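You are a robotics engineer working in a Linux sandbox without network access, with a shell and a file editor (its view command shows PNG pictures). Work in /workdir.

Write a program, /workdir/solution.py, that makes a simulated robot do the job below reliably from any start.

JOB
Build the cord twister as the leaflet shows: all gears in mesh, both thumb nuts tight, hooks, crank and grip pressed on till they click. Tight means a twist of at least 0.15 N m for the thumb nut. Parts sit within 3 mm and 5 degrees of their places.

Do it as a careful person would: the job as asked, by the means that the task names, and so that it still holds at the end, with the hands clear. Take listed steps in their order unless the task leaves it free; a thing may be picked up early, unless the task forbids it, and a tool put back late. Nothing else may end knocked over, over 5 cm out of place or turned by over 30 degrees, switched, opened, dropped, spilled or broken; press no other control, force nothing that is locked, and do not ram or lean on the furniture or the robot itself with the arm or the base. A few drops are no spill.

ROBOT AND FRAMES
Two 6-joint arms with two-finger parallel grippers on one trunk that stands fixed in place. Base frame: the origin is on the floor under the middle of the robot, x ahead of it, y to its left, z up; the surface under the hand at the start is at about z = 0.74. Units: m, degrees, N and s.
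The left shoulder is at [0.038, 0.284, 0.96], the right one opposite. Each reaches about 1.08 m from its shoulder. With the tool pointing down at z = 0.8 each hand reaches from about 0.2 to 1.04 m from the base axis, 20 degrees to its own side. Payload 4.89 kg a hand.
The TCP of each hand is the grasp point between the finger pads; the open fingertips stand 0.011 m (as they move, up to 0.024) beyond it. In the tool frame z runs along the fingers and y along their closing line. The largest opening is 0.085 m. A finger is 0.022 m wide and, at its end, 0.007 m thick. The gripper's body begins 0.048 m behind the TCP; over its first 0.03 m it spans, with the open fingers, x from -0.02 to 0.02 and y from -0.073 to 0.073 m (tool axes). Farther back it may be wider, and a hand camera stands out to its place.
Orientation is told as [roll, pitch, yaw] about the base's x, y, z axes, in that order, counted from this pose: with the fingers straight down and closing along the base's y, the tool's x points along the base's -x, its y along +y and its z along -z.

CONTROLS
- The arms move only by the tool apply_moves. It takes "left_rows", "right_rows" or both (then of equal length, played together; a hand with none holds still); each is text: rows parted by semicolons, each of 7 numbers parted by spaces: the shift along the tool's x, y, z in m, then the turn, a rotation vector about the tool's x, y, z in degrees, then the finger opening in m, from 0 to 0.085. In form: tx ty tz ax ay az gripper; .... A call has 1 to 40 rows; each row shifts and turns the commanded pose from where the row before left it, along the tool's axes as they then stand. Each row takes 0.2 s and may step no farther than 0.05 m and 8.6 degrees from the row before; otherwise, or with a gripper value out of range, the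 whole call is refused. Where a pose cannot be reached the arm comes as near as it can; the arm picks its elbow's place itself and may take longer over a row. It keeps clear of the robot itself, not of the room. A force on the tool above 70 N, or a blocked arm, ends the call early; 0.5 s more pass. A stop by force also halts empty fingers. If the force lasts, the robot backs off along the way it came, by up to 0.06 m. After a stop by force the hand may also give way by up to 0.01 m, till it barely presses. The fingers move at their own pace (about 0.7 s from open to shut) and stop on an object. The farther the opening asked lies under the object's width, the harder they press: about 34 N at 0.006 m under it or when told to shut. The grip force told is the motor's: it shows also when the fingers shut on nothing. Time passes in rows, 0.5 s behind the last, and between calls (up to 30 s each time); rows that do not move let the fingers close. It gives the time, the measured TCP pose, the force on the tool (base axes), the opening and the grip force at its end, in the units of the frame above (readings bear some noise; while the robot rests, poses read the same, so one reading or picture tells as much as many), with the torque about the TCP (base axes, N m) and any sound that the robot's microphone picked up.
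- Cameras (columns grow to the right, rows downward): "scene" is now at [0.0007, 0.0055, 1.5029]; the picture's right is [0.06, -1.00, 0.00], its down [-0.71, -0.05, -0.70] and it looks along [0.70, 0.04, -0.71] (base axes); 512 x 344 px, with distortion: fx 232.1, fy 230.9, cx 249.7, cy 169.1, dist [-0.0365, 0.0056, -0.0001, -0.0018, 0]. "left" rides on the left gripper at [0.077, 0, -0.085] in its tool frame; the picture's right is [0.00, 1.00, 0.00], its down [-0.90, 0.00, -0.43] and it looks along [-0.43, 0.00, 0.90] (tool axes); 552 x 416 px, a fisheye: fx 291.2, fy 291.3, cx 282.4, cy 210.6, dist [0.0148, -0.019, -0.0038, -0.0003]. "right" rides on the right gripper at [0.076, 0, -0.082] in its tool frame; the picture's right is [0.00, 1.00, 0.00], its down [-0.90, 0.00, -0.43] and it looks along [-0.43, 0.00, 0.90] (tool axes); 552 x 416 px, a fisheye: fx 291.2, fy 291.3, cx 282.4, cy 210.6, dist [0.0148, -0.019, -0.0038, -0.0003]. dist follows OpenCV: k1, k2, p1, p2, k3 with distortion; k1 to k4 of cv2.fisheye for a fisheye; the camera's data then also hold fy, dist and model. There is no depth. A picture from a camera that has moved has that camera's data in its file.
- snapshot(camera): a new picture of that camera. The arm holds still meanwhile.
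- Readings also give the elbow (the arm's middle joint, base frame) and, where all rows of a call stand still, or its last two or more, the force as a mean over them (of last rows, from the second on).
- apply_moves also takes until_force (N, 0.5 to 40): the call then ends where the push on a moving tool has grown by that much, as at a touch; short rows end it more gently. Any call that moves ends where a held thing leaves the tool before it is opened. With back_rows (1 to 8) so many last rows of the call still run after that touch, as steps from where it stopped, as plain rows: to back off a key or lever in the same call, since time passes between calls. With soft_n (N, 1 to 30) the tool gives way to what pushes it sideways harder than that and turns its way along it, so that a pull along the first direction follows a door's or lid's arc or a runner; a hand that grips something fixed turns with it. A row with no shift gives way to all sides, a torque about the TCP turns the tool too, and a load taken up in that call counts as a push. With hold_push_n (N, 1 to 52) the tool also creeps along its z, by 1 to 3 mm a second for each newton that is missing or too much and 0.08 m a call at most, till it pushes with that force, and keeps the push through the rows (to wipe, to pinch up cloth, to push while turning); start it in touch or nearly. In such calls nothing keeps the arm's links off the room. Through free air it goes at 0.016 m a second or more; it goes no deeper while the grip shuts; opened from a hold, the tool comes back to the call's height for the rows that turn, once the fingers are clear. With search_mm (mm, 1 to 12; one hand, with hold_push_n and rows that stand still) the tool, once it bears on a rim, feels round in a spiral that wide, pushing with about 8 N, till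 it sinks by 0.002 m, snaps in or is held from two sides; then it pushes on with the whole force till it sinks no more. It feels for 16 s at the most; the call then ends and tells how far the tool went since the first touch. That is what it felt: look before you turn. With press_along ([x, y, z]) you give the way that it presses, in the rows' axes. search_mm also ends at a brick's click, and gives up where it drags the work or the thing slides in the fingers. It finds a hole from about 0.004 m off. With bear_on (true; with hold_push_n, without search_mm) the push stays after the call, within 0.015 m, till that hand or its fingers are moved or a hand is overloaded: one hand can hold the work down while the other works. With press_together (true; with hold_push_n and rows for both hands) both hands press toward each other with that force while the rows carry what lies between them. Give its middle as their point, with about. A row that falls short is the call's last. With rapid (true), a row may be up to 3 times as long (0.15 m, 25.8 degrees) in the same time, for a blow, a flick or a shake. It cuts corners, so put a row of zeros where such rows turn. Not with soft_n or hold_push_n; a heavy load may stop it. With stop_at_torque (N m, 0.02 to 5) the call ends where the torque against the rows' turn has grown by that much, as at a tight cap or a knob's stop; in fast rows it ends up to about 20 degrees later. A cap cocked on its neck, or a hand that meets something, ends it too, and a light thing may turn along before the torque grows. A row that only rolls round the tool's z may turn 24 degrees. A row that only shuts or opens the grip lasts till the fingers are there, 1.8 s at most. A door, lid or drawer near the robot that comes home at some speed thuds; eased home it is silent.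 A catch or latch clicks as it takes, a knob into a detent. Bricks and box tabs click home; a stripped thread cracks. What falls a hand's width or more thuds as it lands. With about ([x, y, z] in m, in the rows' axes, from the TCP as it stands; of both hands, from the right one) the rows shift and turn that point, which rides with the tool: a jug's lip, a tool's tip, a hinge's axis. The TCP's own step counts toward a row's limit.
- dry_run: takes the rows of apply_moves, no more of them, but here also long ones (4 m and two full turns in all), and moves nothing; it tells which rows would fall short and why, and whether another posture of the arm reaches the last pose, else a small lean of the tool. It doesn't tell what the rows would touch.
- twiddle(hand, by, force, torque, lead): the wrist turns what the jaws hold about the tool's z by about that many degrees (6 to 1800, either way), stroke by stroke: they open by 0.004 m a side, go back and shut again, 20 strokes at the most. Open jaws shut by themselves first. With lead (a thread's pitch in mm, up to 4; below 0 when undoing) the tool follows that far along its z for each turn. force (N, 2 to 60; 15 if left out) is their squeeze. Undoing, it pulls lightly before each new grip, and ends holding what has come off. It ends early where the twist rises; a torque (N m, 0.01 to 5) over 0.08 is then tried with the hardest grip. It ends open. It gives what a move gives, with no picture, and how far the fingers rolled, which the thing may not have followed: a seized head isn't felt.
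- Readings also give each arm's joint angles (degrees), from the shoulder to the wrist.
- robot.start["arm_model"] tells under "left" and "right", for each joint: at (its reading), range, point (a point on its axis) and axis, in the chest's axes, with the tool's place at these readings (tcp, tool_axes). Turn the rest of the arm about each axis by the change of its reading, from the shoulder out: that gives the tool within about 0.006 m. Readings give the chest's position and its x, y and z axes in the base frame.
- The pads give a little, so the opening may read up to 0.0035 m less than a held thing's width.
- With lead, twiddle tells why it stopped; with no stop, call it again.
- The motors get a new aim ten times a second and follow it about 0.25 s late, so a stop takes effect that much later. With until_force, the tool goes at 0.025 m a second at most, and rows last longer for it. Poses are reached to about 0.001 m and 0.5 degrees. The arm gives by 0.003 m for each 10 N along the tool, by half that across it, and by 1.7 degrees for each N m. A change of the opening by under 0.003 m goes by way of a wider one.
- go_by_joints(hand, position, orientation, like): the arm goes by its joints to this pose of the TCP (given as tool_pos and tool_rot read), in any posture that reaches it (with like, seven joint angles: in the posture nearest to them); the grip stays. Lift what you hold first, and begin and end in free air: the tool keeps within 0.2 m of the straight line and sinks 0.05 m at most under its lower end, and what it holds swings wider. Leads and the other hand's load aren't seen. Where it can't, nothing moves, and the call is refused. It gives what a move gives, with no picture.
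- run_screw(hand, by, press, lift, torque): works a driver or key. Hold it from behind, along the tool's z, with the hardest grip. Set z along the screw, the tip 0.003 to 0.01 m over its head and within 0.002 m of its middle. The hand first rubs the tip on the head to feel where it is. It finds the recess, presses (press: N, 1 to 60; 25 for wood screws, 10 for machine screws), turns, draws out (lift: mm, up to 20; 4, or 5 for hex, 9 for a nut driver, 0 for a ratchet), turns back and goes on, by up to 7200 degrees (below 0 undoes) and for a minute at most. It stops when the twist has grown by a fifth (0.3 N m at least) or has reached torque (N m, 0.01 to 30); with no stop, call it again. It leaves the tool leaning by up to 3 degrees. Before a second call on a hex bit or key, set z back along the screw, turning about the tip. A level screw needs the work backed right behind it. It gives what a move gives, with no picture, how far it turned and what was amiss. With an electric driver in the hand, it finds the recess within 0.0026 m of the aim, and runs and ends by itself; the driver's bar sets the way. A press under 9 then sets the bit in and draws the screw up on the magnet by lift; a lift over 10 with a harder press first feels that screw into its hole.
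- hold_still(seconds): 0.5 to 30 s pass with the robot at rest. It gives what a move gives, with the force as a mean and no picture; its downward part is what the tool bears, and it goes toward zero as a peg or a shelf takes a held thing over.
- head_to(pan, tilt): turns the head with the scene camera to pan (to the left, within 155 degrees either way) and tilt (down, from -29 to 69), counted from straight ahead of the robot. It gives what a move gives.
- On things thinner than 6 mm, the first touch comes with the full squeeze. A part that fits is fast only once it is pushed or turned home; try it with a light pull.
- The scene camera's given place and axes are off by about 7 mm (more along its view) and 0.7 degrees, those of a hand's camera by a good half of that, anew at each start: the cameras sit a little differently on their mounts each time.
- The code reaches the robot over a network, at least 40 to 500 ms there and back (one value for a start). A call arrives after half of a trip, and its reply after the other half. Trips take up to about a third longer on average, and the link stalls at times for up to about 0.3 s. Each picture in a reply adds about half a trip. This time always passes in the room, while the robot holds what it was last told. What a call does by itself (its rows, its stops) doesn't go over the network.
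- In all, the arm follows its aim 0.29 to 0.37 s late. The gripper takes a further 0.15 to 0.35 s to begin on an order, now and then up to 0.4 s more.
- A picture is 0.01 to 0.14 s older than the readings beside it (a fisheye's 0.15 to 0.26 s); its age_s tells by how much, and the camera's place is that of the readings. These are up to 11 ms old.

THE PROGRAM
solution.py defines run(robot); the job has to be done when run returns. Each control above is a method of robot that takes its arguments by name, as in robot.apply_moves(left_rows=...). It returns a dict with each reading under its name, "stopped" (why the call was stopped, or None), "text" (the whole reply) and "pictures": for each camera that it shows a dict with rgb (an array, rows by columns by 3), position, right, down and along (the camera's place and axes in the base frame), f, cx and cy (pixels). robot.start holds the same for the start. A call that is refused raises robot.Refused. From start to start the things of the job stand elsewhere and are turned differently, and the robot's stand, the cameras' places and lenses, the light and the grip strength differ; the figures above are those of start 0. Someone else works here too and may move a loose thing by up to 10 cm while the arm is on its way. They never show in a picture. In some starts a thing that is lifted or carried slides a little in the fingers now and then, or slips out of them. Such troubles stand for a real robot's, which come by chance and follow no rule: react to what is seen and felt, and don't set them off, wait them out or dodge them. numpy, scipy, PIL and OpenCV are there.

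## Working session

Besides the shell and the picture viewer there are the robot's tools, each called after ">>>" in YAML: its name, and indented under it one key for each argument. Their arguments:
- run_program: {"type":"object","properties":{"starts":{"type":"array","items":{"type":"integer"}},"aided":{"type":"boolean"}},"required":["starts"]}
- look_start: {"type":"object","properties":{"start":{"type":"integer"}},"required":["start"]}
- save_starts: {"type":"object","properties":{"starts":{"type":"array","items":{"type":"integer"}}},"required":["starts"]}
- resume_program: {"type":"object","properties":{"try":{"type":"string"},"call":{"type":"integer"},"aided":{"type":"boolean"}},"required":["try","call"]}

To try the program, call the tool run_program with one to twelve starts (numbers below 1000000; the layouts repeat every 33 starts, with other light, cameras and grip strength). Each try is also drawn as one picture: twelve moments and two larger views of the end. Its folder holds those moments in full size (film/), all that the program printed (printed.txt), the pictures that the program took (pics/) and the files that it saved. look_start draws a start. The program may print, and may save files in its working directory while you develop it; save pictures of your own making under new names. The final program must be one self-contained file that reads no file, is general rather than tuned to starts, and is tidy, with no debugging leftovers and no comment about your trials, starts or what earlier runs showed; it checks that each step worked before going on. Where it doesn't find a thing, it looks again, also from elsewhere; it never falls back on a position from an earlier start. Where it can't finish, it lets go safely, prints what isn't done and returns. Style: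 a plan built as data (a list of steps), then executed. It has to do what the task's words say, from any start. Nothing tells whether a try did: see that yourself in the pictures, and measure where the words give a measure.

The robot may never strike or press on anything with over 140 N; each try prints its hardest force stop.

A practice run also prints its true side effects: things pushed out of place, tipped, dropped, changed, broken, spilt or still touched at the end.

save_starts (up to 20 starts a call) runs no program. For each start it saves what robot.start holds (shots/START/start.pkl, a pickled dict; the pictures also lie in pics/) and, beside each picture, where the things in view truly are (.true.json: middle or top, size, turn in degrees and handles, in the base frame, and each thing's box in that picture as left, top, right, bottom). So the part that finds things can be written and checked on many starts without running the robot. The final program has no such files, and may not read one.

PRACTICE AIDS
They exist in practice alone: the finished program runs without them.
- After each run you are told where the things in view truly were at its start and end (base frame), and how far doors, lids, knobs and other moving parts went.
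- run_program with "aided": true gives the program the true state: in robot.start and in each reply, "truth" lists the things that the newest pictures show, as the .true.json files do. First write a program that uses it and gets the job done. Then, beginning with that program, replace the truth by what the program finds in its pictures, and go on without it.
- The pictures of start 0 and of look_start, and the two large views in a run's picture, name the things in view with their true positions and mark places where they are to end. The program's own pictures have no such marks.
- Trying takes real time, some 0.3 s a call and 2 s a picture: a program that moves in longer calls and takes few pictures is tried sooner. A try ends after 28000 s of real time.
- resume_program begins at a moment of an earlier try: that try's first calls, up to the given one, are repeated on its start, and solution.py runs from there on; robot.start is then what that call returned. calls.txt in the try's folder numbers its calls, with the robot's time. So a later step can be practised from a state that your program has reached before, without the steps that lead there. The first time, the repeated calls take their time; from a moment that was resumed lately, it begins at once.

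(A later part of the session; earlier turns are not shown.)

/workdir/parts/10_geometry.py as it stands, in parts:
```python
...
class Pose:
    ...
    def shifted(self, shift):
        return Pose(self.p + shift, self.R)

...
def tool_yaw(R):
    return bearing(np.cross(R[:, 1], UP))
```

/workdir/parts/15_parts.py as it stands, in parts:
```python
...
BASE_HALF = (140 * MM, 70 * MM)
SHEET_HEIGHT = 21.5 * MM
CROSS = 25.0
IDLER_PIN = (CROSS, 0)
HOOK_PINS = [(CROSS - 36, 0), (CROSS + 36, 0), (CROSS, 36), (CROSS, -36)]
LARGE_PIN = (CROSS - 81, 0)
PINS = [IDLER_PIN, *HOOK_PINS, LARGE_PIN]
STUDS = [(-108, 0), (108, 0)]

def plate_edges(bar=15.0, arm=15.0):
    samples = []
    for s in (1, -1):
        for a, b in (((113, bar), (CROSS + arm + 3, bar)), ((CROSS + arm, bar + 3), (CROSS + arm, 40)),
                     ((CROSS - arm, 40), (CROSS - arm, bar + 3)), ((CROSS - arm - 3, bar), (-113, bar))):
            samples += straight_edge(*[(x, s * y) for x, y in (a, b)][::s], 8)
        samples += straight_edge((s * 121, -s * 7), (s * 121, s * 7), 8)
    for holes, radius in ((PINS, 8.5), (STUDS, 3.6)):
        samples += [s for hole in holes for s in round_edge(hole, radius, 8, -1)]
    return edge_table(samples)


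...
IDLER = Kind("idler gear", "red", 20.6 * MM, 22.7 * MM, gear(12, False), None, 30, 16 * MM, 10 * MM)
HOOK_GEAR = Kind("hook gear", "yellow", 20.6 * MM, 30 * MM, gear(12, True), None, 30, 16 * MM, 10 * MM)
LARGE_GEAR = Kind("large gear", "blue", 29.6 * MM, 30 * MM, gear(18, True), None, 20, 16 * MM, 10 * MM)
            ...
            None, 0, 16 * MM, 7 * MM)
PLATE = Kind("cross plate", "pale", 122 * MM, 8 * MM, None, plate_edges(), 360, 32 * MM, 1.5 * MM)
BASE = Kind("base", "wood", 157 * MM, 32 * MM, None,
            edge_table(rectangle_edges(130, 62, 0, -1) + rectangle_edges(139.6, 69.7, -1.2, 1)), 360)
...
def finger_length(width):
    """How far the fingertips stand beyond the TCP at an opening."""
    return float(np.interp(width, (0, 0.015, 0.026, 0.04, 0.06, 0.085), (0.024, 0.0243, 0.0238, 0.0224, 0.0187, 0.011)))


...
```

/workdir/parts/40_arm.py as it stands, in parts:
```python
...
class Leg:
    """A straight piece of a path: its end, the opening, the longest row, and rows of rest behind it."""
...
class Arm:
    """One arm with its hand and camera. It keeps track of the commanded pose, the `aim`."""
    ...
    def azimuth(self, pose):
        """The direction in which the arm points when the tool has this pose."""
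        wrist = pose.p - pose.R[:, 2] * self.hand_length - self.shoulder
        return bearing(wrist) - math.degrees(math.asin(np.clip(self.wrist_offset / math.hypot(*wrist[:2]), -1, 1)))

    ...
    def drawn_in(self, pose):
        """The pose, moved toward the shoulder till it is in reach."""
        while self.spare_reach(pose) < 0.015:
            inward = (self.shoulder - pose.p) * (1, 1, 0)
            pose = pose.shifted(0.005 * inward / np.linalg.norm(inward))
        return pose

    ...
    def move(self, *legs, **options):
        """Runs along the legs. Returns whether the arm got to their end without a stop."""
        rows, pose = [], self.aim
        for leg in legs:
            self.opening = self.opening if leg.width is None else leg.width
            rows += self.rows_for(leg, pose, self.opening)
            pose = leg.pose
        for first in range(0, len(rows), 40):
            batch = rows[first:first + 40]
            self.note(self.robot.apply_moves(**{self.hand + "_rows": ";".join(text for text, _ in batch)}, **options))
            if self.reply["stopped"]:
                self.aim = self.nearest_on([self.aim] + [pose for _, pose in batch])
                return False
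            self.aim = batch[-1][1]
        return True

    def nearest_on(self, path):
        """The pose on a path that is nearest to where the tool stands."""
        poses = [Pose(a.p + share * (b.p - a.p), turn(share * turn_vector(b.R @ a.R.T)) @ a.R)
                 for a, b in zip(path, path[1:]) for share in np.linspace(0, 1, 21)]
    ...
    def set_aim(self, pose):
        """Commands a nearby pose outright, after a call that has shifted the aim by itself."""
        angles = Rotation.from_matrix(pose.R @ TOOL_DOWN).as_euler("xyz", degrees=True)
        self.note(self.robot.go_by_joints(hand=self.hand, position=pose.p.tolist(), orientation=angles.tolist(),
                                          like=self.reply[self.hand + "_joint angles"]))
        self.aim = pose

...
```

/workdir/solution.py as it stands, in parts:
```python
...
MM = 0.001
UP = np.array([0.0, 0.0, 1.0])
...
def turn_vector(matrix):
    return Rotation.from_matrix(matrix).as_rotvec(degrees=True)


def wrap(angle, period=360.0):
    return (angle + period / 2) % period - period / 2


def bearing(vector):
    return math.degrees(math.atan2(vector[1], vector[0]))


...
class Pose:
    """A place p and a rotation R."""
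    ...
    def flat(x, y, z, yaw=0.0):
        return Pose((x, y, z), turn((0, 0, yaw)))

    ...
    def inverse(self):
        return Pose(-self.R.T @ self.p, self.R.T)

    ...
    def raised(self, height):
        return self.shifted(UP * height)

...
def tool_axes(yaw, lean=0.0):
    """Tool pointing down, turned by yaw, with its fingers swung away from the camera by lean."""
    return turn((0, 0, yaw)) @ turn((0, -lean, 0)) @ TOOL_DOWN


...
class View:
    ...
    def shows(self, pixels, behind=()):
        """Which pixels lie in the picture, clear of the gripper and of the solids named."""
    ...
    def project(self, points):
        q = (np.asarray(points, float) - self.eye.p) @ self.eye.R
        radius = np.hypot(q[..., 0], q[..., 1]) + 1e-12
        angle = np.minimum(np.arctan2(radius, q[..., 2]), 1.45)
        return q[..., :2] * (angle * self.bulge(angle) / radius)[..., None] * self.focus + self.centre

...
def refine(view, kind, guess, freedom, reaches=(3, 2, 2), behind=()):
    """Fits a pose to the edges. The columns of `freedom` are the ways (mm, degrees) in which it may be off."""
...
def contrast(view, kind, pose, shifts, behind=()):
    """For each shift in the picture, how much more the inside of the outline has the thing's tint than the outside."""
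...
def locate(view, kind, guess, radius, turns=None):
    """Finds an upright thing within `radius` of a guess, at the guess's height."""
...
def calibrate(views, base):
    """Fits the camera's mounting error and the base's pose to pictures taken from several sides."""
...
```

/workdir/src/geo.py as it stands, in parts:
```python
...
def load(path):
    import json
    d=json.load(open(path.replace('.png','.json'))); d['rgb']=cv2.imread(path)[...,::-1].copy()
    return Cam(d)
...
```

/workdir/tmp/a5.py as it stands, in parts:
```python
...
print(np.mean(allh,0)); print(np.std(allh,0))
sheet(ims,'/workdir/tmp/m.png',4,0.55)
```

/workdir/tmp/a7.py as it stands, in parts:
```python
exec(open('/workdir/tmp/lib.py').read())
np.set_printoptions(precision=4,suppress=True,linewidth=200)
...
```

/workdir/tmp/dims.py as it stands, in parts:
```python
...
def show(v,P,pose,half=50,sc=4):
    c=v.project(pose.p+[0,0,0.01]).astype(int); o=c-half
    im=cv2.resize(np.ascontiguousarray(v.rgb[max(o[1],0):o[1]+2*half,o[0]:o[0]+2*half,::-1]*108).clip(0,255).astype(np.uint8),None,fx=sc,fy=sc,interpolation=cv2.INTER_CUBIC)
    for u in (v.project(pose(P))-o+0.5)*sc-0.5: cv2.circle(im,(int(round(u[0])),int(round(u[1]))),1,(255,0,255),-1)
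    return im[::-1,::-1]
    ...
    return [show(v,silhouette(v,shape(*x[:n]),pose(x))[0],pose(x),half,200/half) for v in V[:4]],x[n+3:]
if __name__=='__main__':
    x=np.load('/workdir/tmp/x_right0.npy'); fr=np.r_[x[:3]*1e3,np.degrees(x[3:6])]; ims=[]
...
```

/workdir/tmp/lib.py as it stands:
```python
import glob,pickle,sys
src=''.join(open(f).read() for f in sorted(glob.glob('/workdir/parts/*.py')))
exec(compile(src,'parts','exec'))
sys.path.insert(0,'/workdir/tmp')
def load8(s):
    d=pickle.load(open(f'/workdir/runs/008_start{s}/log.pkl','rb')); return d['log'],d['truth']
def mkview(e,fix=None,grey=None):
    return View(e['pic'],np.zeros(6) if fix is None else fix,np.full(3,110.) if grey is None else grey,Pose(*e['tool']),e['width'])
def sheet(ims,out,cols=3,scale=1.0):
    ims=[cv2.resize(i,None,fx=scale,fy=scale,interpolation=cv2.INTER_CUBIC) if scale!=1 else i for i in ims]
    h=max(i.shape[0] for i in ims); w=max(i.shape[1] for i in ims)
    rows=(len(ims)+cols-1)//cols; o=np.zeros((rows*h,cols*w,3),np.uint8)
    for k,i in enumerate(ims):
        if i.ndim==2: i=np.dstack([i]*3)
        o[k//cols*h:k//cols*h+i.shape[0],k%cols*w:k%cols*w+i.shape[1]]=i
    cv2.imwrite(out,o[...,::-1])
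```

```bash
cd /workdir && python3 - <<'E'
p='parts/15_parts.py'; s=open(p).read()
s=s.replace("STUDS = [(-108, 0), (108, 0)]","STUDS = [(-107, 0), (107, 0)]")
s=s.replace("((PINS, 8.5), (STUDS, 3.6))","((PINS, 8.55), (STUDS, 3.45))")
s=s.replace("SHEET_HEIGHT = 21.5 * MM","SHEET_HEIGHT = 22 * MM")
s=s.replace("32 * MM, 1.5 * MM)\nBASE","30 * MM, 1.5 * MM)\nBASE")
open(p,'w').write(s)
p='parts/40_arm.py'; s=open(p).read()
s=s.replace('''            self.aim = batch[-1][1]
        return True
''','''            self.aim = batch[-1][1]
            if "short" in self.reply["text"]:
                self.set_aim(self.drawn_in(self.tool))
                return False
        return True
''')
open(p,'w').write(s)
E
cat > tmp/dev.py <<'E'


# ---- dev harness
import pickle, os
np.set_printoptions(precision=2,suppress=True,linewidth=200)
LOG=open('log.txt','w',buffering=1); VIEWS=[]
def say(*a):
    print(*a,file=LOG)
class Spy:
    def __init__(s,r): s.r=r; s.start=r.start; s.Refused=r.Refused; s.n=0
    def __getattr__(s,name):
        f=getattr(s.r,name)
        def call(**k):
            s.n+=1
            rep=f(**k)
            if name!='snapshot':
                open('texts.txt','a').write('#%d %s %s\n%s\n\n'%(s.n,name,{a:(b if not a.endswith('rows') or a=='back_rows' else b.count(';')+1) for a,b in k.items()},rep['text']))
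            else: s.pic=rep['pictures'][k['camera']]; s.truth=rep.get('truth')
            return rep
        return call
_look=Arm.look
def look(self,tag=''):
    v=_look(self)
    e=dict(tag=tag,hand=self.hand,pic=self.robot.pic,tool=(self.tool.p,self.tool.R),aim=(self.aim.p,self.aim.R),width=self.width,fix=self.fix,grey=self.grey,truth=self.robot.truth,call=self.robot.n)
    pickle.dump(e,open('v%03d.pkl'%self.robot.n,'wb')); v.call=self.robot.n
    return v
Arm.look=look
def mm(v): return np.round(np.array(v)*1000,1)
E
cat > tmp/e1.py <<'E'
TABLE=0.74
def park(a): a.move(Leg(a.drawn_in(Pose((*a.aim.p[:2],max(a.aim.p[2],0.9)),a.aim.R))),Leg(Pose((0.55,a.side*0.5,1.0),tool_axes(0))))
def table_grey(view,grey):
    g=np.stack(np.meshgrid(np.arange(0.62,1.0,0.01),np.arange(-0.6,0.5,0.01)),-1).reshape(-1,2)
    px=view.project(np.c_[g,np.full(len(g),0.74)]); k=np.round(px[view.shows(px)]).astype(int)
    return np.median(view.rgb[k[:,1],k[:,0]],0)*grey
def cal(a,base):
    c=base.p; az=a.azimuth(Pose(c,tool_axes(0))); views=[]
    for yaw,lean,d in ((-110,0,0.2),(-45,25,0.2),(0,0,0.17),(45,-10,0.24),(110,10,0.2)):
        R=tool_axes(az+yaw,lean); eye=np.array([0.077,0,-0.085]); ax=np.array([-0.25,0,0.968])
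        a.move(Leg(a.drawn_in(Pose(c-R@(eye+ax*d),R)),rest=2)); views.append(a.look('cal'))
        if len(views)==1: a.grey=table_grey(views[0],a.grey); views[0]=a.look('cal')
    a.fix,pose,q=calibrate(views,base); say(a.hand,'cal',a.fix,mm(pose.p),pose.yaw,q)
    return pose
def grasp_pose(kind,p,yaw):
    return Pose((p[0],p[1],p[2]+kind.tip_height+finger_length(kind.grip_width)),tool_axes(yaw))
def travel(a,pose,width=None,z=0.87):
    up=lambda q:Pose((*q.p[:2],max(z,q.p[2])),q.R)
    return a.move(Leg(up(a.aim),step=0.03),Leg(up(pose),width),Leg(pose,step=0.02,rest=2))
def pick(a,kind,guess,yaw,extra=0.018):
    w=kind.grip_width+extra
    travel(a,grasp_pose(kind,guess.p,yaw).raised(kind.height-kind.tip_height+0.012),w)
    v=a.look('pick'); pose,q=locate(v,kind,guess,0.008)
    say('#',v.call,'pick',kind.name,'found',mm(pose.p-guess.p),round(pose.yaw,1),'q',round(q,2))
    g=grasp_pose(kind,pose.p,yaw)
    ok=a.move(Leg(g.raised(kind.height-kind.tip_height+0.004),step=0.01),Leg(g,step=0.004,rest=1),until_force=6)
    say(' down',ok,mm(a.tool.p-g.p),a.force)
    a.move(Leg(a.aim,max(0,kind.grip_width-0.007),rest=2))
    say(' shut',mm(a.tool.p-g.p),mm(a.width),a.reply[a.hand+'_grasp_force'],a.force)
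    held=a.tool.inverse()@pose; held.p[1]=0
    return held
def inhand(a,v,kind,held,loose=False):
    R=a.tool.R; F=np.zeros((6,5)); F[:3,0]=R[:,0]*3; F[:3,1]=R[:,1]*1.5; F[:3,2]=UP*(3 if loose else 0.05); F[3:,3]=R[:,1]*(5 if loose else 0.3); F[5,4]=5
    pose,q=refine(v,kind,a.tool@held,F,(4,3,2))
    new=a.tool.inverse()@pose
    say('#',v.call,' inhand',loose,mm(new.p),'was',mm(held.p),'turn',turn_vector(new.R@held.R.T),'q',round(q,2))
    return new
def solids_of(kind,pose): return [pose(s) for s in kind.solids] if kind.solids else []
def see_base(a,v,base,behind=()):
    pose,q=refine(v,BASE,base,np.diag([3.,3,0,0,0,2]),(4,3,2),behind)
    say('#',v.call,' base',mm(pose.p-base.p),round(wrap(pose.yaw-base.yaw),2),'q',round(q,2))
    return pose
def seat(base,uv,z=0): return base((uv[0]*MM,uv[1]*MM,z*MM))
def tool_for(held,p,tyaw):
    R=tool_axes(tyaw); return Pose(p-R@held.p,R)
def run(robot):
    robot=Spy(robot); arms={h:Arm(robot,h) for h in ('left','right')}; T=robot.start['truth']
    tr=lambda n:[Pose.flat(*t['centre'][:2],TABLE,t['yaw']) for t in T if t['name']==n]
    base=tr('twister base')[0].raised(SHEET_HEIGHT); B={}
    park(arms['right']); B['left']=cal(arms['left'],base); park(arms['left']); B['right']=cal(arms['right'],base)
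    pickle.dump(dict(fix={h:a.fix for h,a in arms.items()},grey={h:a.grey for h,a in arms.items()},B={h:(b.p,b.R) for h,b in B.items()},T=T),open('state.pkl','wb'))
    def gear_in(a,kind,guess,uv,mate,yaw0,yaw1):
        held=pick(a,kind,guess,yaw0); base=B[a.hand]
        travel(a,tool_for(held,seat(base,uv,10+(6 if mate is None else 14)),yaw1))
        v=a.look('hover'); inhand(a,v,kind,held,True); held=inhand(a,v,kind,held)
        own=solids_of(kind,a.tool@held); base=see_base(a,v,base,own)
        if mate is not None:
            mk,muv=mate; c=seat(base,muv)
            poses=[Pose.flat(*c,y) for y in np.arange(0,mk.period,2)]
            sc=[contrast(v,mk,p,np.zeros((1,2)),own)[0] for p in poses]
            mp,q=refine(v,mk,poses[int(np.argmax(sc))],np.diag([.5,.5,0,0,0,5]),(3,2),own)
            say(' mate',mm(mp.p-c),round(mp.yaw,1),round(q,2))
            phi=bearing(seat(base,uv)-c); na,nb=360/mk.period,360/kind.period
            want=phi+180-(180-na*(phi-mp.yaw))/nb
            yaw1+=wrap(want-(Pose(R=tool_axes(yaw1))@held).yaw,kind.period)
        goal=tool_for(held,seat(base,uv),yaw1)
        a.move(Leg(goal.raised(0.013),step=0.004,rest=1)); say(' above',mm(a.tool.p-goal.p),a.force)
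        ok=a.move(Leg(goal.raised(-0.002),step=0.002,rest=1),until_force=5)
        say(' in',ok,mm(a.tool.p-goal.p),'aim',mm(a.aim.p-goal.p),a.force,a.reply[a.hand+'_wrist_torque'])
        a.look('in')
        a.move(Leg(a.aim,kind.grip_width+0.010,rest=2),Leg(a.aim.raised(0.04),step=0.01,rest=2))
        v=a.look('after'); pose,q=locate(v,kind,Pose.flat(*seat(base,uv),0),0.003)
        say('#',v.call,' after',mm(pose.p-seat(base,uv)),round(pose.yaw,1),round(q,2))
    r,l=arms['right'],arms['left']
    gear_in(r,IDLER,tr('idler gear')[0],IDLER_PIN,None,0,0); park(r)
    for g,uv,y in zip(tr('hook gear'),HOOK_PINS,(0,0,-90,-90)):
        gear_in(l,HOOK_GEAR,g,uv,(IDLER,IDLER_PIN),0,y+(-90 if y==0 else 90))
    gear_in(l,LARGE_GEAR,tr('large gear')[0],LARGE_PIN,(HOOK_GEAR,HOOK_PINS[0]),0,-90)
    park(l)
    print(open('log.txt').read())
E
cat parts/*.py tmp/dev.py tmp/e1.py > solution.py; python3 -c "import solution" ; rm -f log.txt
```

```text
(no output)
```

>>> run_program:
  starts: [0]
  aided: true

```text
start 0: the program ran to its end; ended at 185 s after 92 calls; force stops 0; side effects: none; picture: runs/009_start0/film.png
truly, at the start (base frame, m): twister base middle [0.778, -0.05, 0.766], turned -90.0 degrees; idler gear middle [0.625, -0.071, 0.751], turned -89.0 degrees; large gear middle [0.764, 0.203, 0.755], turned -148.0 degrees; hook gear middle [0.679, 0.322, 0.755], turned -61.0 degrees; hook gear middle [0.651, 0.41, 0.755], turned 126.0 degrees; hook gear middle [0.642, 0.251, 0.755], turned 79.0 degrees; hook gear middle [0.76, 0.35, 0.755], turned -83.0 degrees; spacer middle [0.877, -0.082, 0.745], turned -123.0 degrees; spacer middle [0.824, -0.404, 0.745], turned 31.0 degrees; cross plate middle [0.912, 0.259, 0.76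], turned -94.0 degrees; thumb nut middle [0.736, -0.347, 0.747], turned 175.0 degrees; thumb nut middle [0.796, -0.313, 0.747], turned -22.0 degrees; cord hook middle [0.745, 0.127, 0.759], turned 96.0 degrees; cord hook middle [0.642, -0.216, 0.759], turned -179.0 degrees; cord hook middle [0.77, -0.243, 0.759], turned 151.0 degrees; crank middle [0.917, -0.239, 0.75], turned -26.0 degrees
truly, at the end (base frame, m): twister base middle [0.778, -0.05, 0.766], turned -90.0 degrees; idler gear middle [0.778, -0.075, 0.773], turned -89.0 degrees; large gear middle [0.778, 0.007, 0.782], turned 124.0 degrees; hook gear middle [0.778, -0.039, 0.777], turned -139.0 degrees; hook gear middle [0.778, -0.111, 0.777], turned 44.0 degrees; hook gear middle [0.814, -0.075, 0.777], turned 74.0 degrees; hook gear middle [0.742, -0.075, 0.777], turned -79.0 degrees; spacer middle [0.877, -0.082, 0.745], turned -123.0 degrees; cross plate middle [0.912, 0.259, 0.76], turned -94.0 degrees; thumb nut middle [0.736, -0.347, 0.747], turned 175.0 degrees; thumb nut middle [0.796, -0.313, 0.747], turned -22.0 degrees; cord hook middle [0.745, 0.127, 0.759], turned 96.0 degrees; cord hook middle [0.642, -0.216, 0.759], turned -179.0 degrees; cord hook middle [0.945, -0.052, 0.759], turned 150.0 degrees; cord hook middle [0.77, -0.243, 0.759], turned 151.0 degrees; crank middle [0.917, -0.239, 0.75], turned -26.0 degrees
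35.4] turn [-0.   -0.07  0.27] q 0.89
# 42  base [0.  0.1 0. ] -0.01 q 1.0
 mate [-0.1 -0.3  0. ] 1.9 1.0
 above [ 1.4 -0.4 13.2] [ 0.2 -0.6 -0.9]
 in False [ 0.1 -0.9 10.7] aim [ 0.   0.  10.8] [-0.7 -0.9  0.6] [-0.03, 0.02, 0.01]
# 47  after [ 0.1 -0.7  0. ] 10.6 0.91
# 49 pick hook gear found [0.4 1.  0. ] 126.5 q 0.96
 down True [0.  0.  1.1] [-0.3  0.3 -0.5]
 shut [0.  0.  1.3] 15.5 33.6 [0.8 0.3 0.2]
# 53  inhand True [-0.1 -0.5 35.5] was [-0.1  0.  35.6] turn [-0.    0.45  0.5 ] q 0.97
# 53  inhand False [-0.3 -0.5 35.6] was [-0.1  0.  35.6] turn [-0.    0.1   0.49] q 0.98
# 53  base [ 0.1 -0.7  0. ] -0.02 q 0.98
 mate [-0.2  0.3  0. ] 1.1 0.83
 above [ 1.4 -1.  13.4] [-0.4  0.5  0. ]
 in True [-0.1 -0.3 -0.3] aim [ 0.  0. -2.] [-1.2  0.1  2.7] [-0.01, 0.0, -0.05]
# 58  after [-0.   0.2  0. ] 13.4 0.88
# 60 pick hook gear found [-0.4  0.9  0. ] 79.1 q 0.96
 down True [-0.9  0.5  1.4] [-0.8  0.1  0.2]
 shut [-0.9  0.5  1.5] 15.7 33.7 [ 0.4 -0.2  0.3]
# 64  inhand True [-0.7  0.7 35.9] was [-0.8  0.  35.8] turn [ 0.   -0.2   0.17] q 0.97
# 64  inhand False [-0.7  0.7 35.8] was [-0.8  0.  35.8] turn [ 0.   -0.02  0.21] q 0.97
# 64  base [-0.2  0.2  0. ] 0.06 q 0.99
 mate [ 0.  -0.1  0. ] 1.4 0.95
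 above [ 0.9 -0.2 13.3] [ 0.2  0.5 -0.1]
 in True [ 0.8 -0.2  0.1] aim [ 0.  0. -2.] [-0.5  0.2  2.1] [-0.06, -0.04, 0.01]
# 69  after [ 0.8 -0.5  0. ] 13.8 0.91
# 71 pick hook gear found [-0.3  1.1  0. ] -83.3 q 0.97
 down True [-0.3  1.5  1.1] [-0.6  0.1 -0.3]
 shut [-0.2  1.5  1.3] 15.8 33.4 [ 0.2 -0.1 -0.1]
# 75  inhand True [-0.2  0.6 35.3] was [-0.1  0.  35.6] turn [-0.   -0.75 -0.32] q 0.94
# 75  inhand False [-0.2  0.6 35.6] was [-0.1  0.  35.6] turn [-0.   -0.1  -0.23] q 0.94
# 75  base [-0.2 -0.2  0. ] 0.04 q 0.96
 mate [ 0.1 -0.2  0. ] 2.5 0.86
 above [ 1.9 -0.3 13.4] [-0.4 -0.2  0.5]
 in False [ 1.1 -0.2 11. ] aim [ 0.  0. 11.] [-3.1  0.5  0.4] [0.05, 0.13, 0.0]
# 80  after [0.8 0.2 0. ] 10.9 0.94
# 82 pick large gear found [-0.3  0.6  0. ] -148.3 q 0.97
 down True [-0.1  0.9 -0.2] [0.5 1.3 0.8]
 shut [-0.   0.9 -0.1] 15.7 33.3 [ 0.7 -0.1 -0.6]
# 86  inhand True [ 0.1 -0.5 34.2] was [ 0.1  0.  34.2] turn [-0.   -0.23 -0.16] q 0.96
# 86  inhand False [ 0.1 -0.5 34.2] was [ 0.1  0.  34.2] turn [ 0.   -0.06 -0.17] q 0.96
# 86  base [0.  0.2 0. ] 0.01 q 0.97
 mate [ 0.1 -1.   0. ] 22.1 0.74
 above [ 0.8  0.6 12.4] [0.5 0.1 0.7]
 in False [ 0.2 -0.5 10.2] aim [ 0.   0.  10.2] [ 0.2 -3.2 -1.2] [-0.07, -0.01, -0.01]
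# 91  after [-0.3 -3.5  0. ] 4.2 0.57
```

```bash
cd /workdir && head -22 runs/009_start0/log.txt; grep -A6 "^#3[0-2] \|^#4[45] \|^#8[89] " runs/009_start0/texts.txt | cut -c1-900; cat > tmp/show.py <<'E'
exec(open('/workdir/tmp/lib.py').read())
import os
def ld(run,n):
    e=pickle.load(open(f'/workdir/runs/{run}/v{n:03d}.pkl','rb')); return e,mkview(e,e['fix'],e['grey'])
if __name__=='__main__':
    run=sys.argv[1]; cols=int(sys.argv[2]); sc=float(sys.argv[3]); ims=[]
    crop=os.environ.get('CROP')
    for n in sys.argv[4:]:
        e,v=ld(run,int(n)); im=e['pic']['rgb']
        if crop: a,b,c,d=map(int,crop.split(',')); im=im[b:d,a:c]
        im=cv2.resize(im[::-1,::-1],None,fx=sc,fy=sc,interpolation=cv2.INTER_CUBIC); cv2.putText(im,f"{n} {e['tag']}",(5,20),0,0.6,(0,255,0),2); ims.append(im)
    sheet(ims,'/workdir/tmp/m.png',cols)
E
ls runs/009_start0; python3 tmp/show.py 009_start0 3 1.2 38 42 45 86 89 91
```

```text
left cal [ 4.87  0.72  0.69  0.02 -0.14 -0.11] [777.4 -49.4 762.1] -90.08058191130937 0.9827044025157232
right cal [ -0.08   2.75 -13.11  -0.19   0.12  -0.15] [778.5 -49.5 762.3] -89.91790210531154 0.9877488514548239
# 26 pick idler gear found [1.5 0.4 0. ] -88.6 q 0.93
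 down True [0.5 0.1 0.2] [ 0.3 -0.8  0.1]
 shut [0.4 0.1 0.4] 16.0 33.3 [0.4 0.1 0.3]
# 30  inhand True [ 0.4  0.8 34.7] was [ 0.4  0.  34.7] turn [ 0.   -0.61 -0.05] q 0.92
# 30  inhand False [ 0.5  0.8 34.7] was [ 0.4  0.  34.7] turn [-0.   -0.06 -0.08] q 0.92
# 30  base [0.3 0.2 0. ] 0.03 q 0.98
 above [-0.6  0.1 13.7] [0.5 0.  0.3]
 in True [ 0.2  0.1 -0.3] aim [ 0.  0. -2.] [ 0.1 -0.4  3.4] [-0.04, 0.04, -0.03]
# 35  after [ 0.1 -0.4  0. ] 1.5 0.98
# 38 pick hook gear found [-0.1  0.7  0. ] -61.1 q 0.96
 down True [-0.5 -0.6  0.9] [ 0.1 -1.1 -0.1]
 shut [-0.5 -0.6  1.1] 16.3 21.0 [0.1 0.  1. ]
# 42  inhand True [-0.4 -0.8 35.6] was [-0.4  0.  35.4] turn [-0.   -0.16  0.36] q 0.9
# 42  inhand False [-0.3 -0.8 35.4] was [-0.4  0.  35.4] turn [-0.   -0.07  0.27] q 0.89
# 42  base [0.  0.1 0. ] -0.01 q 1.0
 mate [-0.1 -0.3  0. ] 1.9 1.0
 above [ 1.4 -0.4 13.2] [ 0.2 -0.6 -0.9]
 in False [ 0.1 -0.9 10.7] aim [ 0.   0.  10.8] [-0.7 -0.9  0.6] [-0.03, 0.02, 0.01]
# 47  after [ 0.1 -0.7  0. ] 10.6 0.91
# 49 pick hook gear found [0.4 1.  0. ] 126.5 q 0.96
#31 apply_moves {'right_rows': 2}
time_s: 60.1
left_tool_pos: [0.5516, 0.5005, 1.0006]
left_tool_rot: [0.1, 0.0, 0.2]
left_force: [0.3, 0.1, -0.4]
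left_wrist_torque: [0.01, 0.02, 0.06]
left_width: 0.085
--
#32 apply_moves {'right_rows': 9, 'until_force': 5}
time_s: 62.7
left_tool_pos: [0.5515, 0.5005, 1.0006]
left_tool_rot: [0.1, 0.0, 0.2]
left_force: [0.6, -0.5, 0.1]
left_wrist_torque: [-0.01, 0.01, -0.01]
left_width: 0.085
--
#44 apply_moves {'left_rows': 9, 'until_force': 5}
time_s: 87.1
left_tool_pos: [0.7782, -0.0387, 0.8082]
left_tool_rot: [-0.2, 0.3, -75.5]
left_force: [-0.7, -0.9, 0.6]
left_wrist_torque: [-0.03, 0.02, 0.01]
left_width: 0.0163
--
#88 apply_moves {'left_rows': 9, 'until_force': 5}
time_s: 177.7
left_tool_pos: [0.7782, 0.0063, 0.8065]
left_tool_rot: [-0.1, -0.1, -86.7]
left_force: [0.2, -3.2, -1.2]
left_wrist_torque: [-0.07, -0.01, -0.01]
left_width: 0.0157
calls.txt
film
film.png
log.txt
pics
printed.txt
solution.py
state.pkl
texts.txt
v003.pkl
v004.pkl
v006.pkl
v008.pkl
v010.pkl
v012.pkl
v015.pkl
v016.pkl
v018.pkl
v020.pkl
v022.pkl
v024.pkl
v026.pkl
v030.pkl
v033.pkl
v035.pkl
v038.pkl
v042.pkl
v045.pkl
v047.pkl
v049.pkl
v053.pkl
v056.pkl
v058.pkl
v060.pkl
v064.pkl
v067.pkl
v069.pkl
v071.pkl
v075.pkl
v078.pkl
v080.pkl
v082.pkl
v086.pkl
v089.pkl
v091.pkl
```

View /workdir/tmp/m.png

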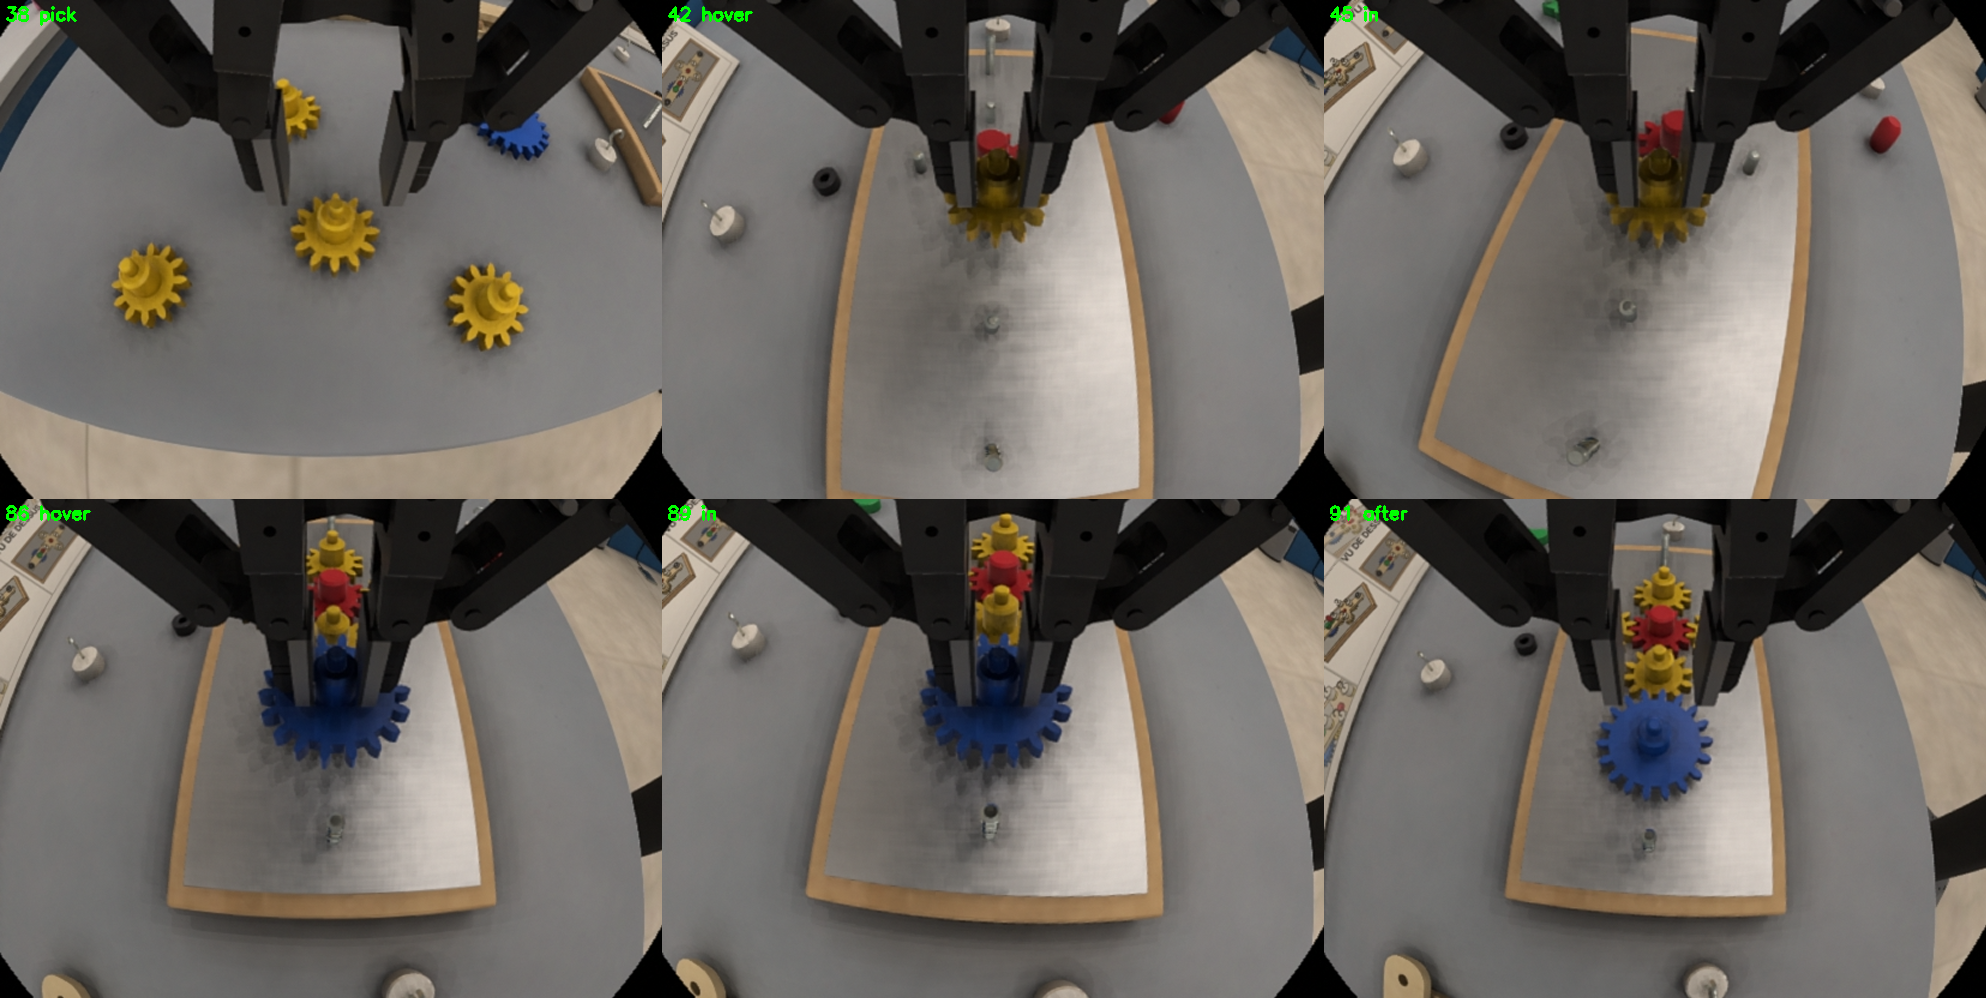

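```bash
cd /workdir && cat > tmp/a8.py <<'E'
exec(open('/workdir/tmp/show.py').read().split("if __name__")[0])
np.set_printoptions(precision=2,suppress=True,linewidth=200)
for f in sorted(glob.glob('/workdir/runs/009_start0/v*.pkl')):
    n=int(f[-7:-4]); e,v=ld('009_start0',n)
    rel=v.tool.inverse()@v.stated
    if n in (3,15): R0=rel.R
    print(n,e['hand'],e['tag'],round(tool_yaw(v.tool.R)),rel.p*1000,turn_vector(rel.R@R0.T) if e['hand']=='left' and n<15 or 15<=n<36 else '')
E
python3 tmp/a8.py; sed -n '/^#44 /,/^#46/p' runs/009_start0/texts.txt | cut -c1-400
```

```text
3 left cal -134 [ 76.72  -0.68 -84.8 ] [0. 0. 0.]
4 left cal -134 [ 76.72  -0.68 -84.8 ] [-0.   -0.   -0.01]
6 left cal -69 [ 77.53  -0.52 -84.89] [-0.1  -0.01  0.1 ]
8 left cal -24 [ 77.47  -0.02 -84.94] [-0.05 -0.04  0.05]
10 left cal 21 [ 77.36   0.65 -84.64] [-0.08 -0.11  0.09]
12 left cal 86 [ 76.31   0.5  -84.45] [ 0.03 -0.13  0.08]
15 right cal -92 [ 75.87   0.18 -82.24] [0. 0. 0.]
16 right cal -92 [ 75.87   0.18 -82.24] [-0.01  0.01 -0.02]
18 right cal -27 [ 75.3    0.59 -82.32] [ 0.   -0.07 -0.  ]
20 right cal 18 [ 75.09  -0.09 -82.43] [-0.04 -0.05  0.05]
22 right cal 63 [ 75.39  -0.05 -82.45] [ 0.02 -0.07  0.02]
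24 right cal 128 [ 75.54  -0.84 -82.47] [ 0.03 -0.09 -0.03]
26 right pick 0 [ 75.1    0.26 -82.4 ] [-0.   -0.02  0.03]
30 right hover 0 [ 75.1    0.56 -82.4 ] [ 0.01 -0.01  0.02]
33 right in 0 [ 75.1    0.12 -82.3 ] [ 0.   -0.02  0.02]
35 right after 0 [ 74.9    0.32 -82.4 ] [ 0.   -0.03  0.03]
38 left pick 0 [ 77.7    0.52 -84.77] 
42 left hover -90 [ 77.44  -0.65 -84.59] 
45 left in -75 [ 77.67  -0.57 -84.79] 
47 left after -75 [ 77.63  -0.64 -84.69] 
49 left pick 0 [ 77.3    0.2  -84.73] 
53 left hover -90 [ 77.2   -0.6  -85.03] 
56 left in -82 [ 77.3   -0.49 -84.8 ] 
58 left after -82 [ 77.22  -0.6  -84.8 ] 
60 left pick 0 [ 77.51   0.58 -84.87] 
64 left hover 0 [ 77.5    0.46 -84.47] 
67 left in -5 [ 77.58   0.62 -84.67] 
69 left after -5 [ 77.73   0.25 -84.64] 
71 left pick 0 [ 77.65   0.56 -84.84] 
75 left hover 0 [ 77.65   0.36 -84.54] 
78 left in 6 [ 77.67   0.6  -84.36] 
80 left after 6 [ 77.03   0.41 -84.6 ] 
82 left pick 0 [ 77.31   0.61 -84.67] 
86 left hover -90 [ 77.2   -0.59 -84.8 ] 
89 left in -87 [ 77.32  -0.79 -84.83] 
91 left after -87 [ 77.42  -0.78 -84.83] 
#44 apply_moves {'left_rows': 9, 'until_force': 5}
time_s: 87.1
left_tool_pos: [0.7782, -0.0387, 0.8082]
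left_tool_rot: [-0.2, 0.3, -75.5]
left_force: [-0.7, -0.9, 0.6]
left_wrist_torque: [-0.03, 0.02, 0.01]
left_width: 0.0163
left_grasp_force: 21.1
left_joint angles: [23.6, 60.4, 0.0, 47.3, 107.4, 90.1, -51.9]
left_elbow: [0.3973, 0.2655, 1.1709]
right_tool_pos: [0.5531, -0.4997, 1.0052]
right_tool_rot: [-0.1, 0.0, 0.2]
right_force: [0.7, -0.4, 0.9]
right_wrist_torque: [-0.03, -0.02, -0.03]
right_width: 0.0257
right_grasp_force: 0.0
right_joint angles: [-24.7, 1.9, 0.0, 108.6, 110.6, 90.1, -24.9]
right_elbow: [0.0778, -0.4189, 1.3862]
left joints allow a turn about the tool's z of: [120.0, -220.0]
chest position: [0.0, -0.0, 0.9599]
chest axes: [[1.0, 0.0, 0.0], [0.0, 1.0, 0.0], [0.0, 0.0, 1.0]]
head pan, tilt: [3.7, 45.3]
stopped in row 5 (left hand): the force on the tool changed by as much as was asked; the commanded pose now lies on the row's line, as far along as the tool got

#46 apply_moves {'left_rows': 10}
```

```bash
cd /workdir && cat > tmp/a9.py <<'E'
exec(open('/workdir/tmp/lib.py').read())
np.set_printoptions(precision=2,suppress=True,linewidth=200)
res=pickle.load(open('/workdir/tmp/cal8.pkl','rb'))
tot={m:[] for m in 'abc'}
for s in (0,2,4,6,9,12):
    log,truth=load8(s)
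    b=[t for t in truth if t['name']=='twister base'][0]
    for mode in 'abc':
      out=[]
      for h in ('left','right'):
        grey=res[s,h][0]
        allv=[mkview(e,None,grey) for e in log if e['hand']==h]
        views=[mkview(e,None,grey) for e in log if e['hand']==h and e['tag']=='cal']
        A=np.vstack([np.c_[v.tool.R,np.eye(3)[:,:2]] for v in allv]); y=np.concatenate([v.stated.p-v.tool.p for v in allv])
        sol=np.linalg.lstsq(A,y,rcond=None)[0]; rms=np.std(A@sol-y)
        Rm=Rotation.from_matrix([v.tool.R.T@v.stated.R for v in allv]).mean().as_matrix()
        for v in views:
            if mode=='b': v.stated=v.tool@Pose(sol[:3],Rm)
            if mode=='c': v.stated=v.stated.shifted(-np.append(sol[3:],0))
        fix,pose,q=calibrate(views,Pose.flat(b['centre'][0]+0.002,b['centre'][1]-0.001,0.762,b['yaw']+1))
        d=np.array([(refine(v,BASE,pose,np.diag([5.,5,0,0,0,3]),(2,2))[0].p-pose.p)[:2]*1000 for v in views])
        tot[mode].append(np.sqrt((d**2).mean()))
        out.append(((pose.p-[*b['centre'][:2],0.74])*1000,round(wrap(pose.yaw-b['yaw']),2),round(tot[mode][-1],2),sol[3:]*1000,round(rms*1000,2)))
      print(s,mode,*[x for o in out for x in o])
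print({m:np.mean(tot[m]) for m in tot})
E
python3 tmp/a9.py
```

```text
0 a [-0.66  0.67 22.98] -0.47 0.37 [-0.63  0.57] 0.14 [ 0.57  0.44 21.6 ] 0.03 0.09 [0.55 0.28] 0.14
0 b [-0.2   0.06 22.67] 0.24 0.21 [-0.63  0.57] 0.14 [ 0.02  0.02 21.18] -0.06 0.08 [0.55 0.28] 0.14
0 c [-0.04  0.11 22.98] -0.46 0.36 [-0.63  0.57] 0.14 [ 0.03  0.15 21.6 ] 0.04 0.09 [0.55 0.28] 0.14
2 a [-0.92 -0.64 21.8 ] -0.27 0.1 [-0.69 -0.45] 0.24 [-0.12  0.53 21.77] 0.04 0.14 [-0.19  0.72] 0.12
2 b [ 0.16  0.11 21.07] -0.04 0.17 [-0.69 -0.45] 0.24 [ 0.07 -0.02 21.64] 0.15 0.11 [-0.19  0.72] 0.12
2 c [-0.23 -0.19 21.8 ] -0.27 0.11 [-0.69 -0.45] 0.24 [ 0.06 -0.19 21.77] 0.03 0.14 [-0.19  0.72] 0.12
4 a [-0.34 -0.68 21.91] 0.32 0.18 [ 0.24 -0.78] 0.15 [-1.04  0.17 22.38] 0.26 0.14 [-0.47  0.07] 0.18
4 b [-0.51  0.1  21.7 ] 0.34 0.13 [ 0.24 -0.78] 0.15 [-0.44 -0.14 20.89] 0.32 0.16 [-0.47  0.07] 0.18
4 c [-0.58  0.09 21.91] 0.32 0.18 [ 0.24 -0.78] 0.15 [-0.57  0.1  22.38] 0.26 0.14 [-0.47  0.07] 0.18
6 a [ 0.58 -0.14 21.87] 0.06 0.11 [ 0.39 -0.54] 0.14 [-0.22  0.52 22.29] 0.11 0.19 [-0.5  -0.07] 0.16
6 b [ 0.04  0.23 22.25] 0.14 0.07 [ 0.39 -0.54] 0.14 [-0.1   0.45 22.18] 0.19 0.12 [-0.5  -0.07] 0.16
6 c [ 0.19  0.41 21.86] 0.06 0.11 [ 0.39 -0.54] 0.14 [ 0.28  0.6  22.29] 0.11 0.19 [-0.5  -0.07] 0.16
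9 a [-1.08  0.64 21.74] 0.08 0.12 [-0.73  0.58] 0.18 [ 0.37  0.24 21.5 ] -0.06 0.04 [0.55 0.27] 0.16
9 b [-0.29 -0.15 22.08] -0.16 0.07 [-0.73  0.58] 0.18 [-0.1  -0.05 22.16] 0.03 0.13 [0.55 0.27] 0.16
9 c [-0.36  0.06 21.75] 0.08 0.13 [-0.73  0.58] 0.18 [-0.18 -0.03 21.51] -0.06 0.03 [0.55 0.27] 0.16
12 a [-0.92 -0.75 22.03] -0.31 0.11 [-0.75 -0.53] 0.19 [-0.12  0.23 23.  ] -0.14 0.19 [-0.1   0.66] 0.17
12 b [-0.02 -0.23 22.12] 0.03 0.17 [-0.75 -0.53] 0.19 [ 0.07 -0.43 23.84] 0.14 0.16 [-0.1   0.66] 0.17
12 c [-0.17 -0.22 22.03] -0.31 0.11 [-0.75 -0.53] 0.19 [-0.02 -0.42 23.01] -0.14 0.19 [-0.1   0.66] 0.17
{'a': np.float64(0.1492528024092614), 'b': np.float64(0.13041158701527056), 'c': np.float64(0.149057761034557)}
```

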